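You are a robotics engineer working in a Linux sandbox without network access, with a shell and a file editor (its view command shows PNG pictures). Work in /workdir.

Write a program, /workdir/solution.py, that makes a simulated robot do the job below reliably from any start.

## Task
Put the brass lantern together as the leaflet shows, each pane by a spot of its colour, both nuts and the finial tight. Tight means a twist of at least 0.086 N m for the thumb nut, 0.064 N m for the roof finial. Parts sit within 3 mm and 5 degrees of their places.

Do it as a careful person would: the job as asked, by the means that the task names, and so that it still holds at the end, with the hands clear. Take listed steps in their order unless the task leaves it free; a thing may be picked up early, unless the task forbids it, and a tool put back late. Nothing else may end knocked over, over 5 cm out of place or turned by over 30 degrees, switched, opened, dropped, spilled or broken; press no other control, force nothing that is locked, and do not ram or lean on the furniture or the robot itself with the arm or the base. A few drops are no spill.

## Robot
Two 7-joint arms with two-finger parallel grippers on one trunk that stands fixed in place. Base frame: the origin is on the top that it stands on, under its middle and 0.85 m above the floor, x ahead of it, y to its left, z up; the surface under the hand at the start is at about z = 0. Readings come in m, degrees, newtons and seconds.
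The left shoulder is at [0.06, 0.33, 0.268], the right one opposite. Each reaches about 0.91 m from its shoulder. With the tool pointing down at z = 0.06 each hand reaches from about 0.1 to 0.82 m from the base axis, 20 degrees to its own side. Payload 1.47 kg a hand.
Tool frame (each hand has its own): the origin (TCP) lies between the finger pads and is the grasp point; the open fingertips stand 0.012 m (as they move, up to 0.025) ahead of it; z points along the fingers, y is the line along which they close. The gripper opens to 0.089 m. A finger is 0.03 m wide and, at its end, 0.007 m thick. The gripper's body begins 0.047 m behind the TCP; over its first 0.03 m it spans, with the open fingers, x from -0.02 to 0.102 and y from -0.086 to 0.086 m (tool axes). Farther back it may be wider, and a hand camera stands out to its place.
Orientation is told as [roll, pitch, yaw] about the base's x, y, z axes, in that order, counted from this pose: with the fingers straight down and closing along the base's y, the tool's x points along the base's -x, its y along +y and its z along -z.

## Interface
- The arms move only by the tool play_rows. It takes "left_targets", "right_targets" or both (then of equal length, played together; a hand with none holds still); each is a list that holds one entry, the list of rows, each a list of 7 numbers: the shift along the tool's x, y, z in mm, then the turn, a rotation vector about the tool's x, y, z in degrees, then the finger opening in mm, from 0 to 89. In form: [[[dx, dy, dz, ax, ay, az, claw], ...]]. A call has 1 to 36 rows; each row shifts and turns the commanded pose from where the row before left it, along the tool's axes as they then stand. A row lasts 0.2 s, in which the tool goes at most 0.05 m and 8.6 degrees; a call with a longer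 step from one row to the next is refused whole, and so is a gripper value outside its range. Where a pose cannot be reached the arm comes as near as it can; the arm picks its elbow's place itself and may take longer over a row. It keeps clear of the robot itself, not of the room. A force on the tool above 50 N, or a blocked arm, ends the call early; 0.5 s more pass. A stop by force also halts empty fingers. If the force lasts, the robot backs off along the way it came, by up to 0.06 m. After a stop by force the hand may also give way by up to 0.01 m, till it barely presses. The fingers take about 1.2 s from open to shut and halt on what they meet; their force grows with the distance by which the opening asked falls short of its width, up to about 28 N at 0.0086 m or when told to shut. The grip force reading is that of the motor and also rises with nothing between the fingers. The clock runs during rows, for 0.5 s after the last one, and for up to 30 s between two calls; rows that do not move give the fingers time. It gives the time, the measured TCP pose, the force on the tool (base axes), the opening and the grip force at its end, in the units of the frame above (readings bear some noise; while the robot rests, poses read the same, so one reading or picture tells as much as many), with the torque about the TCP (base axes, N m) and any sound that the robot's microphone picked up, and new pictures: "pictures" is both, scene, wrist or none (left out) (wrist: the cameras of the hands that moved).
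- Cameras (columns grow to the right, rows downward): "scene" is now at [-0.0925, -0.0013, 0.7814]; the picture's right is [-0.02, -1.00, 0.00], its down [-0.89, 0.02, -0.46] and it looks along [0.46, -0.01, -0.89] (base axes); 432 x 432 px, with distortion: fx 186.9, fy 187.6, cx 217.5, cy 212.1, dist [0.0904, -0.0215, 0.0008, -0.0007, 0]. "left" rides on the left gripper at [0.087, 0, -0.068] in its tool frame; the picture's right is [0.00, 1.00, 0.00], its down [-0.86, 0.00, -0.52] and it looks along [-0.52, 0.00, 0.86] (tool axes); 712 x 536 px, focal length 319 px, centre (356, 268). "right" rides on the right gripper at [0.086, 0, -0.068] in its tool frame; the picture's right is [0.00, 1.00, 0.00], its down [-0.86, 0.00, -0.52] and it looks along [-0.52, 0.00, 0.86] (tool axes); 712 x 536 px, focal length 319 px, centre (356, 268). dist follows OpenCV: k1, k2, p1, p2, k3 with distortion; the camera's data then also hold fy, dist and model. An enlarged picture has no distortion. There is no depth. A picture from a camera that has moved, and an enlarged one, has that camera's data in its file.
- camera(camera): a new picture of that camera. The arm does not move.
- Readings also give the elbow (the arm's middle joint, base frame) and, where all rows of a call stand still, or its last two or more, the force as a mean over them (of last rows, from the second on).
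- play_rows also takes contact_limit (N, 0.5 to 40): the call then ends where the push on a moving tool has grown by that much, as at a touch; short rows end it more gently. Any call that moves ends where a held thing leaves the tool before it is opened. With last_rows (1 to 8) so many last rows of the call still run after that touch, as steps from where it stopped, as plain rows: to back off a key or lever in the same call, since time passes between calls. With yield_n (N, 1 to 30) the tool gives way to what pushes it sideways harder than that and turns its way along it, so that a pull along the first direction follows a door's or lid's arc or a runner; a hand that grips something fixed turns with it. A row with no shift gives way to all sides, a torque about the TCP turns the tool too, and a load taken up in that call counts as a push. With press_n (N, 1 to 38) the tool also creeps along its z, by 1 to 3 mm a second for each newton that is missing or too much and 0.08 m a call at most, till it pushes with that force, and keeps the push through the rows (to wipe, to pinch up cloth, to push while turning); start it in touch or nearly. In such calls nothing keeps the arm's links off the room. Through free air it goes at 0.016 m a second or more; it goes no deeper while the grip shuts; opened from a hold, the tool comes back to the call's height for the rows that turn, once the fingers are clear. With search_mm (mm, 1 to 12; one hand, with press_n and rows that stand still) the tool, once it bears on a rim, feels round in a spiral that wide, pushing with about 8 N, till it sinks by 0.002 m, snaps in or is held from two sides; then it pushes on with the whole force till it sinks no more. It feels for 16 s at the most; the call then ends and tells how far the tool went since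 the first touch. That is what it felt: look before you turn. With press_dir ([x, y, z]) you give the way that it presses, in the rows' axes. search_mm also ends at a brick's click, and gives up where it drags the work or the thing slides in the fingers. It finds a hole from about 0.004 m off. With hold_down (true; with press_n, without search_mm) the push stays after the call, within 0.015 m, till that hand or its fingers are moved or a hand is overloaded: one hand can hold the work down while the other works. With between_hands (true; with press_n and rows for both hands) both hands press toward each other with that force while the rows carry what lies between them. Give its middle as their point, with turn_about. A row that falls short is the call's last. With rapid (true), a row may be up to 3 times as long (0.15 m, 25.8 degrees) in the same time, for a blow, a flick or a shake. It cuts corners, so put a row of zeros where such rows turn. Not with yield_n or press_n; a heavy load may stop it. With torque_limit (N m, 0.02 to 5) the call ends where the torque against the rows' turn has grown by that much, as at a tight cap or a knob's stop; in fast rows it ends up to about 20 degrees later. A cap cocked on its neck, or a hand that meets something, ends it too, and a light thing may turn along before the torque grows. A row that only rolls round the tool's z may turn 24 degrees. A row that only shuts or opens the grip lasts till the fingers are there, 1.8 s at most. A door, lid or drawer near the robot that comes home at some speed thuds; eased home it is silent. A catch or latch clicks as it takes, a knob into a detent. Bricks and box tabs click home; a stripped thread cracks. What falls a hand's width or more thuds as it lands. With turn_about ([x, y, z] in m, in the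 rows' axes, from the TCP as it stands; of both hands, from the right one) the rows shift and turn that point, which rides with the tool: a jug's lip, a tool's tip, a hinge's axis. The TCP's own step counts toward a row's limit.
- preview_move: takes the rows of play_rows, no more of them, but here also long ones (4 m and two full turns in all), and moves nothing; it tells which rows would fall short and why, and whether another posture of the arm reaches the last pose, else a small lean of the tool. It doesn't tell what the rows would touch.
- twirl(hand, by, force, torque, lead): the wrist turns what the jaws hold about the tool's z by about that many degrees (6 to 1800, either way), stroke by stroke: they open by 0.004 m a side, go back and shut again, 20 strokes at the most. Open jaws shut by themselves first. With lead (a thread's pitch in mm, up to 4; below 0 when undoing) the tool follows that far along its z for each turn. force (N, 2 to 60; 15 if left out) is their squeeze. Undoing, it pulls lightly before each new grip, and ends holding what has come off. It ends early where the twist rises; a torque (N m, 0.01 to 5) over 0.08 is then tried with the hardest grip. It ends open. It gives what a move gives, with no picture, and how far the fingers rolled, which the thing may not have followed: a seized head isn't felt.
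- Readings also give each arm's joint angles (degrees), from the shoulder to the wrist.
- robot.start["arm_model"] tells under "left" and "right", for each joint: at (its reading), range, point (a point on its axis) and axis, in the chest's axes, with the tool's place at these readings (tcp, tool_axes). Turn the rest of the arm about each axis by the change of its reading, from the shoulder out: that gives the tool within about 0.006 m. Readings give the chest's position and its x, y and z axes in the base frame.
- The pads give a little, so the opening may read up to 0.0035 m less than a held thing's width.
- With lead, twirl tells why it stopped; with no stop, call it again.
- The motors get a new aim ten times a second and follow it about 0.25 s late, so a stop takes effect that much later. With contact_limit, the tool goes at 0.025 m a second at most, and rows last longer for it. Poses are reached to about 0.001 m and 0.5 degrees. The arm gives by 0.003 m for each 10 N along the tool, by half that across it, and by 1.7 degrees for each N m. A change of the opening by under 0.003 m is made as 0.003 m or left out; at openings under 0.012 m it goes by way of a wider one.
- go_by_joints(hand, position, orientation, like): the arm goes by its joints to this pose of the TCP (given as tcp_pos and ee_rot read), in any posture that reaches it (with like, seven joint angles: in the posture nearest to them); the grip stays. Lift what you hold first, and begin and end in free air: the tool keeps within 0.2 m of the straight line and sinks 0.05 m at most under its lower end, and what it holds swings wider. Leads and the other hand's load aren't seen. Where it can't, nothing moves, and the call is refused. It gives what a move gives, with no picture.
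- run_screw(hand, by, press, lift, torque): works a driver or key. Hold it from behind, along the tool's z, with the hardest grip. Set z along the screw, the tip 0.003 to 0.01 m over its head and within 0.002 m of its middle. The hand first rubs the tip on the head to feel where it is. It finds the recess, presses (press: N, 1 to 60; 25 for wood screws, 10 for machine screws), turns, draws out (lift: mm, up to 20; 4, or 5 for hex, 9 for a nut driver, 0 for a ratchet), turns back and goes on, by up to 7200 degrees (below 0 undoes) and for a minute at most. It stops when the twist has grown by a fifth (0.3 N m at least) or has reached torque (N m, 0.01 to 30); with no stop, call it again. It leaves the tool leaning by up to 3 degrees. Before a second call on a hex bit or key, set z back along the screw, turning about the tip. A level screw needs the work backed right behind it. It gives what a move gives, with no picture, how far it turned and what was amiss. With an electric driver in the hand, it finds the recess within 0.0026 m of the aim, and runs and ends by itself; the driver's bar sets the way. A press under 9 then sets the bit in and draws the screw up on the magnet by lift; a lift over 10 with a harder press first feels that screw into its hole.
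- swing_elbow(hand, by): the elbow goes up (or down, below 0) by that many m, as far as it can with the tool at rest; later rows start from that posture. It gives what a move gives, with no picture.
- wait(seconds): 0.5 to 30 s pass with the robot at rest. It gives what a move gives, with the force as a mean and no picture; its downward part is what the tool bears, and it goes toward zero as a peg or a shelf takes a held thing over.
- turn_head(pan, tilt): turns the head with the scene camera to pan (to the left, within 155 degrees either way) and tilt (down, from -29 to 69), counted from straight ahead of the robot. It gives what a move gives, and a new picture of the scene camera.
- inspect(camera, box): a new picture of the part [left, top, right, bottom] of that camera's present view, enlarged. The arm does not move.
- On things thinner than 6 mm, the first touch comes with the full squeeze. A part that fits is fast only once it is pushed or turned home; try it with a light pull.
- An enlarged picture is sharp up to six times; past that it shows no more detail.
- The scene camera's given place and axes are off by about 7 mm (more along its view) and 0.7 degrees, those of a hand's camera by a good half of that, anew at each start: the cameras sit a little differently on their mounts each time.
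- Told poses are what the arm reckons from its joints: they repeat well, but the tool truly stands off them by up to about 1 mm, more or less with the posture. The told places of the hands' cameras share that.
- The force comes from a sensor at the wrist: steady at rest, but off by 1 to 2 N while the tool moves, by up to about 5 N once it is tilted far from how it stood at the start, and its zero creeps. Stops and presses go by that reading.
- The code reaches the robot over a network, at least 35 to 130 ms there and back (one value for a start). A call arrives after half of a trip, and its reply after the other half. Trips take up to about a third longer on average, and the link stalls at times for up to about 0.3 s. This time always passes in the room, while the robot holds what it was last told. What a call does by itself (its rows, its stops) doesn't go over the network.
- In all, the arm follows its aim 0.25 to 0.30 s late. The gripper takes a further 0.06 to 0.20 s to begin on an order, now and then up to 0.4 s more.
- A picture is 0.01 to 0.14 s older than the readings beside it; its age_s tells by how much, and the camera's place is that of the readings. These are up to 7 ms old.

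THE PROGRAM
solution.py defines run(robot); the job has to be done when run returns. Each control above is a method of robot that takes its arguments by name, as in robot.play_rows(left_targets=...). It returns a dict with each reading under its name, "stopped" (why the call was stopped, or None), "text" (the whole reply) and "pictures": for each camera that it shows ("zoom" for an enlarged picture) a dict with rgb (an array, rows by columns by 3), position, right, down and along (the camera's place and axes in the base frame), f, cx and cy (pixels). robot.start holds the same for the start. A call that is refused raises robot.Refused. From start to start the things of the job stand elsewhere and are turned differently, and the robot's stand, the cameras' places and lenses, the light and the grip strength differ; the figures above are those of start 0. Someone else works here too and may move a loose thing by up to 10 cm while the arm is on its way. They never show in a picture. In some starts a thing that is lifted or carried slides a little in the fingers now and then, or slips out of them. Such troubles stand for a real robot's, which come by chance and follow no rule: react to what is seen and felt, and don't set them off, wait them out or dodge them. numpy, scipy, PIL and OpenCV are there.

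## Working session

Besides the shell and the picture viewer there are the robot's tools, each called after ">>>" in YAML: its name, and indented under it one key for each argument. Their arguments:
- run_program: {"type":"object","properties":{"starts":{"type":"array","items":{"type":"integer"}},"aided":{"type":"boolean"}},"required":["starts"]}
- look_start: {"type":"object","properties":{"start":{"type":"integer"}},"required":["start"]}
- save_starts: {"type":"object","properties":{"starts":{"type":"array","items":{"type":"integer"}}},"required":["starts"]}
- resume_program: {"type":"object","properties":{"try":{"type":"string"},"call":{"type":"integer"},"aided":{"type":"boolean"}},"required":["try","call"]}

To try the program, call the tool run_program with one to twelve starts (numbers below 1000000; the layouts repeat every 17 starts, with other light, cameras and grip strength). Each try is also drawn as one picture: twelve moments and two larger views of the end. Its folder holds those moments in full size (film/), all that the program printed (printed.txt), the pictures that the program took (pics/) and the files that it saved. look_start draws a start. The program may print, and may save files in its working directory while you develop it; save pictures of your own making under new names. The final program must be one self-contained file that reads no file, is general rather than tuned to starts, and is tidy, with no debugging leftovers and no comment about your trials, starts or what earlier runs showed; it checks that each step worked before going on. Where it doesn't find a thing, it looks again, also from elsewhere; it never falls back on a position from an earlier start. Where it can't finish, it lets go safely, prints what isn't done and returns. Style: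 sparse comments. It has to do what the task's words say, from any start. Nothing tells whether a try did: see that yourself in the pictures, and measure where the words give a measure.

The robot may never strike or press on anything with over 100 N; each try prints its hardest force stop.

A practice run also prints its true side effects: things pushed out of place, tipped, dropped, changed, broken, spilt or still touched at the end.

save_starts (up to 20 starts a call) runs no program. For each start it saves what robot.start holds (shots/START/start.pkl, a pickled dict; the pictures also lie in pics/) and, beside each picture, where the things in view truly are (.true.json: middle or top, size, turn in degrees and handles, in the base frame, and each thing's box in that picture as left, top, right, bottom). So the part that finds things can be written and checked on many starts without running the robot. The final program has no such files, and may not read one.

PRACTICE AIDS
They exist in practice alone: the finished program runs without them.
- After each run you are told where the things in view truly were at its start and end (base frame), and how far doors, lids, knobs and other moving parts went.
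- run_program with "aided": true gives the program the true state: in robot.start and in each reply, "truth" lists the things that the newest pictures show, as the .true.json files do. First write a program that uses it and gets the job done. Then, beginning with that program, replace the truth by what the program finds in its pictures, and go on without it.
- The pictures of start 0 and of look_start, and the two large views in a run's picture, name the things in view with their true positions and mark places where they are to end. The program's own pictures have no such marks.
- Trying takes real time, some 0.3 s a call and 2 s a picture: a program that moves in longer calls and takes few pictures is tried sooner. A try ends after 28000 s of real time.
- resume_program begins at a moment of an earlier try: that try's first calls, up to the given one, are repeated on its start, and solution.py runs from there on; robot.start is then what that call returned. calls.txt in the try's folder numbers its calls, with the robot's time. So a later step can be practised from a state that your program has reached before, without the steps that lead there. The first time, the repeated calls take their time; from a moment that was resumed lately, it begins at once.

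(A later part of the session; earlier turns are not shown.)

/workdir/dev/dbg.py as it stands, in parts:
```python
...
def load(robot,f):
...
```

View /workdir/pics/a.png

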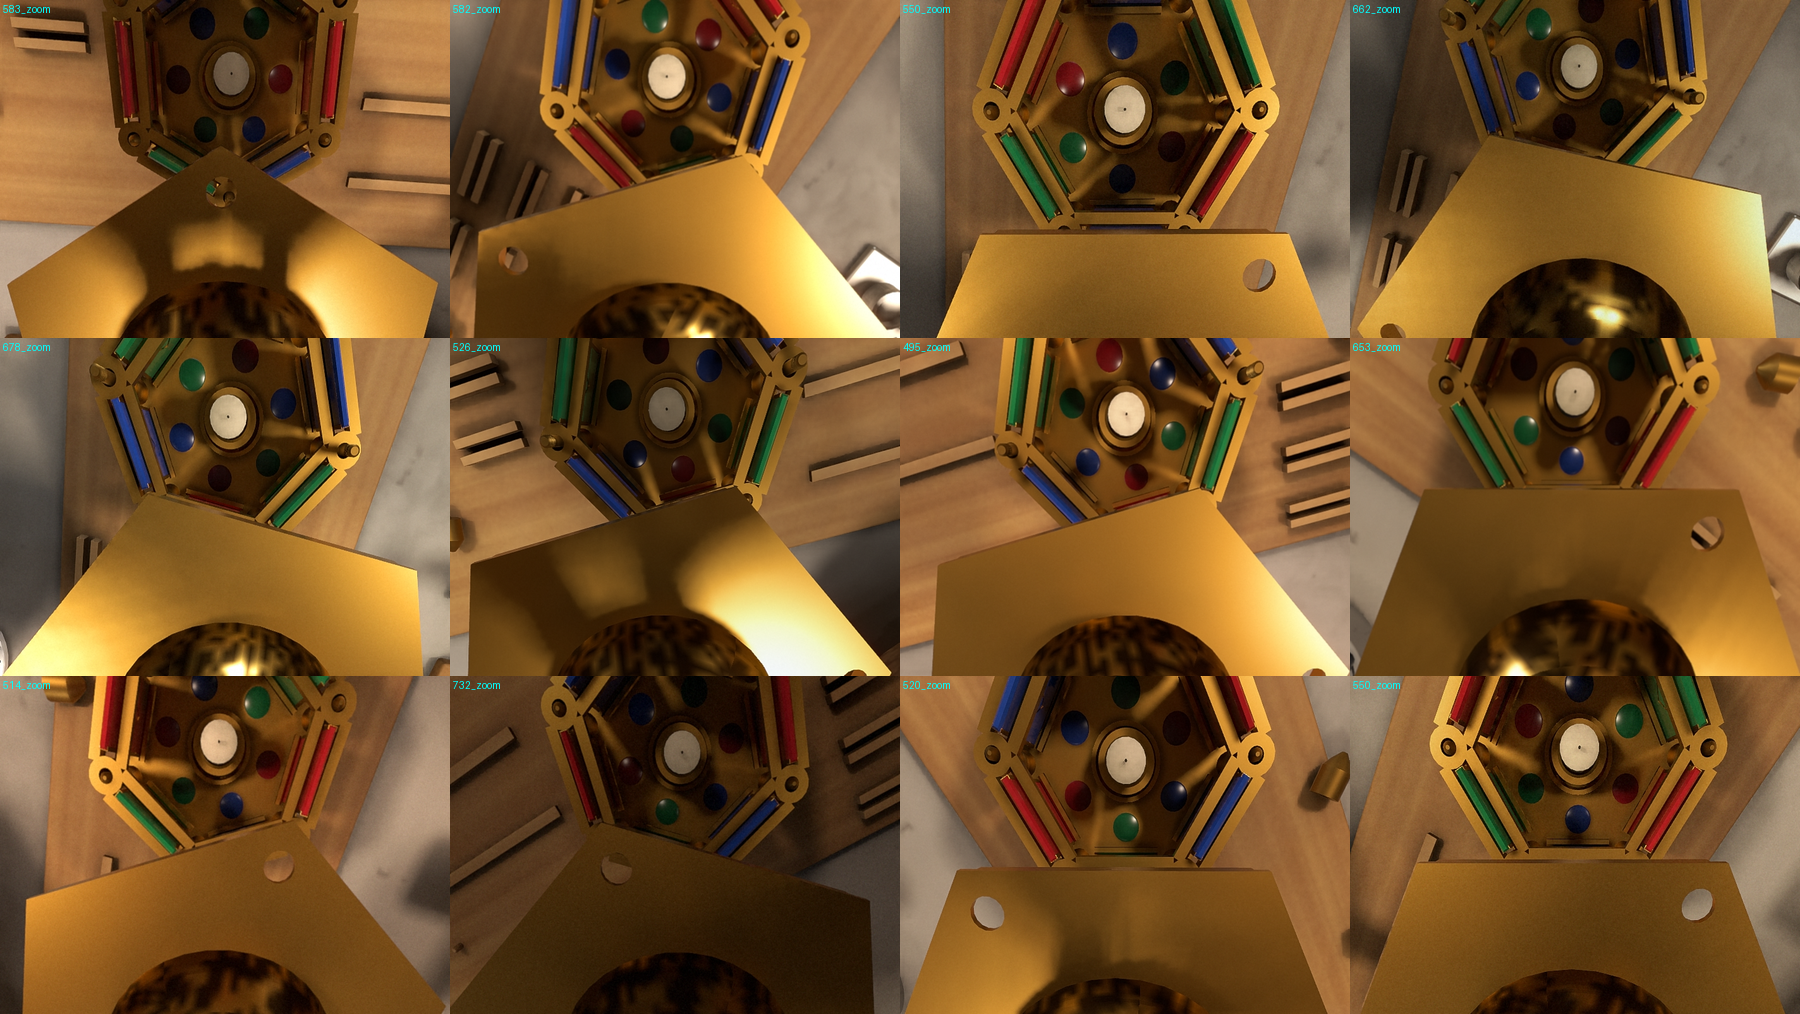

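View /workdir/pics/b.png

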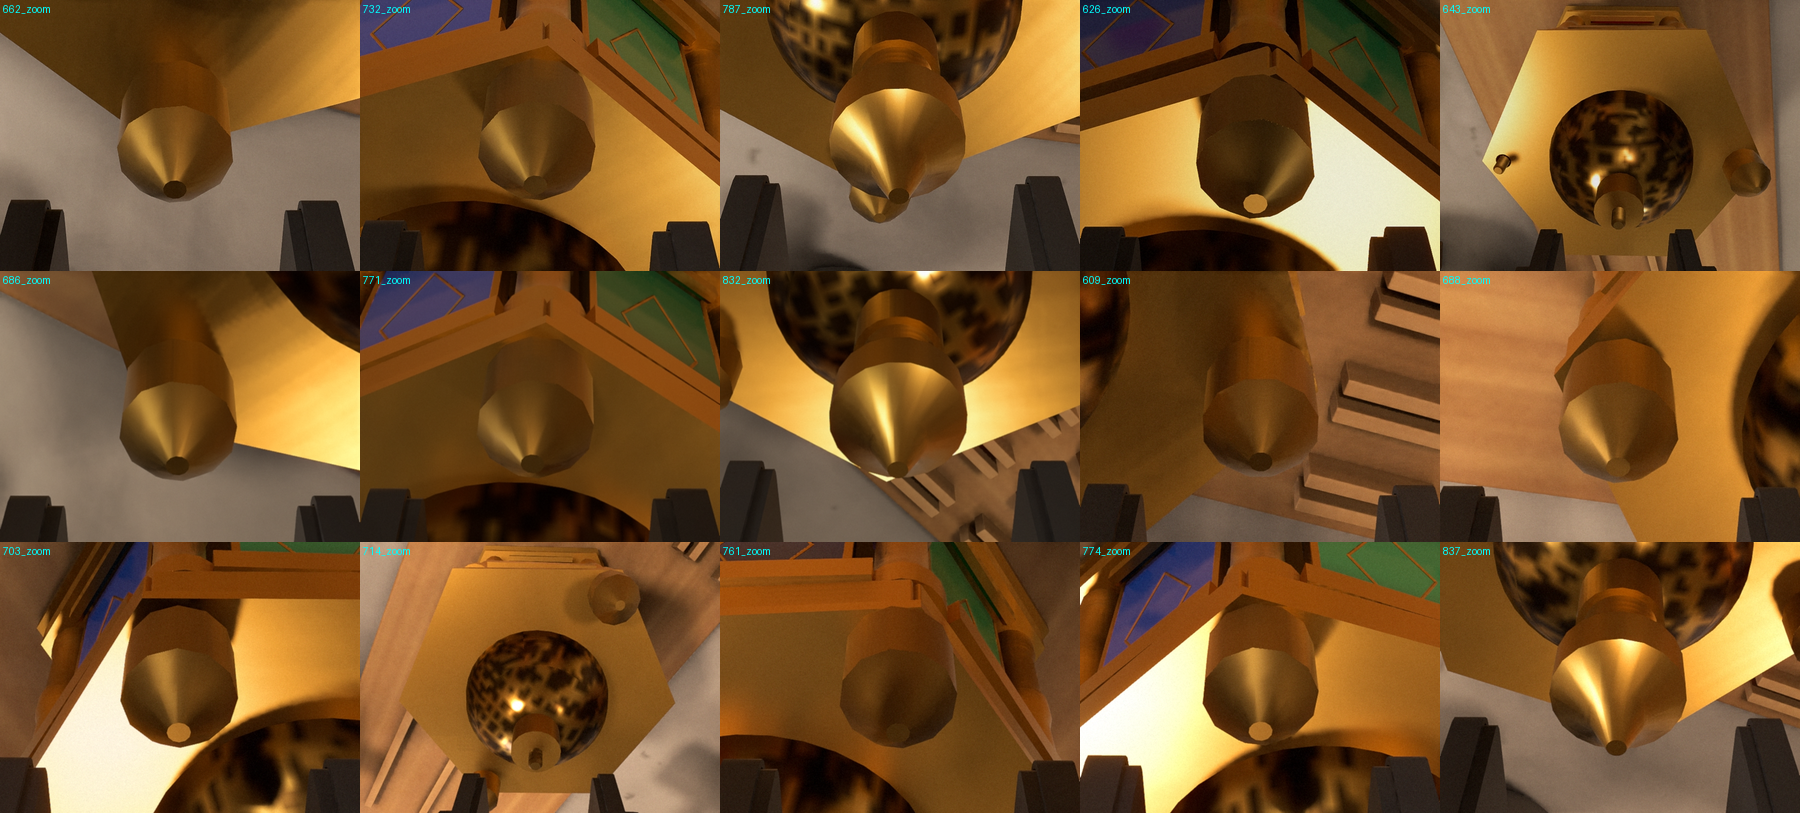

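View /workdir/runs/061_start163/film.png

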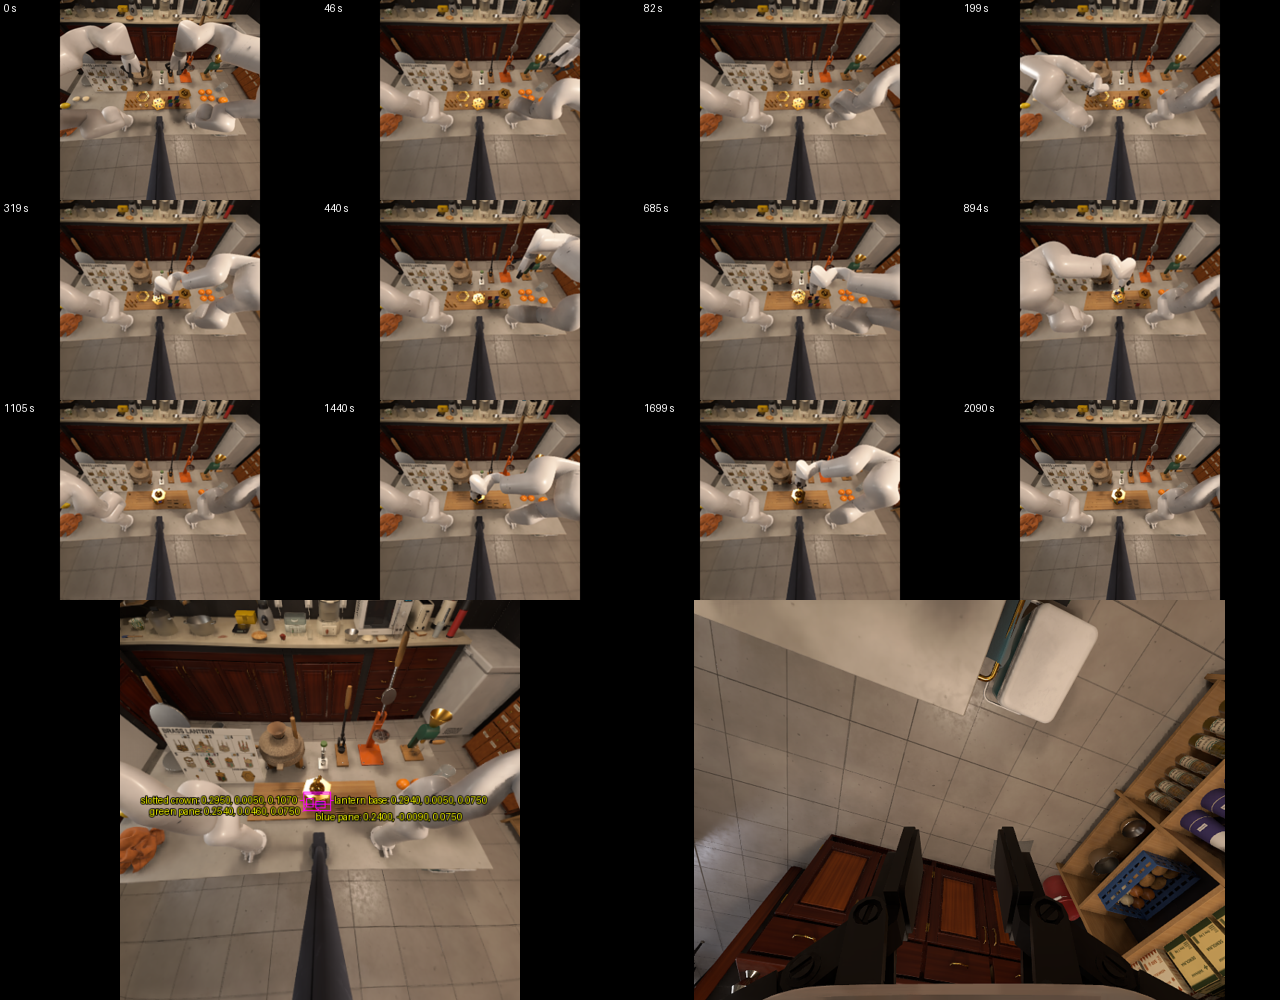

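```bash
cd /workdir/runs; python - <<'E'
import glob,json,re
num=lambda f:int(re.findall(r'(\d+)_zoom',f)[0])
for s in range(162,174):
    f=sorted(glob.glob(f'061_start{s}/pics/*_zoom.png'),key=num)[-1]
    print(s,json.load(open(f[:-4]+'.json'))['position'][2],end='; ')
E
echo; cmp /workdir/solution.py /tmp/solution_060.py
```

```text
162 0.3235; 163 0.3263; 164 0.3233; 165 0.3202; 166 0.3258; 167 0.3214; 168 0.3232; 169 0.3257; 170 0.3188; 171 0.3239; 172 0.3229; 173 0.3244; 
```

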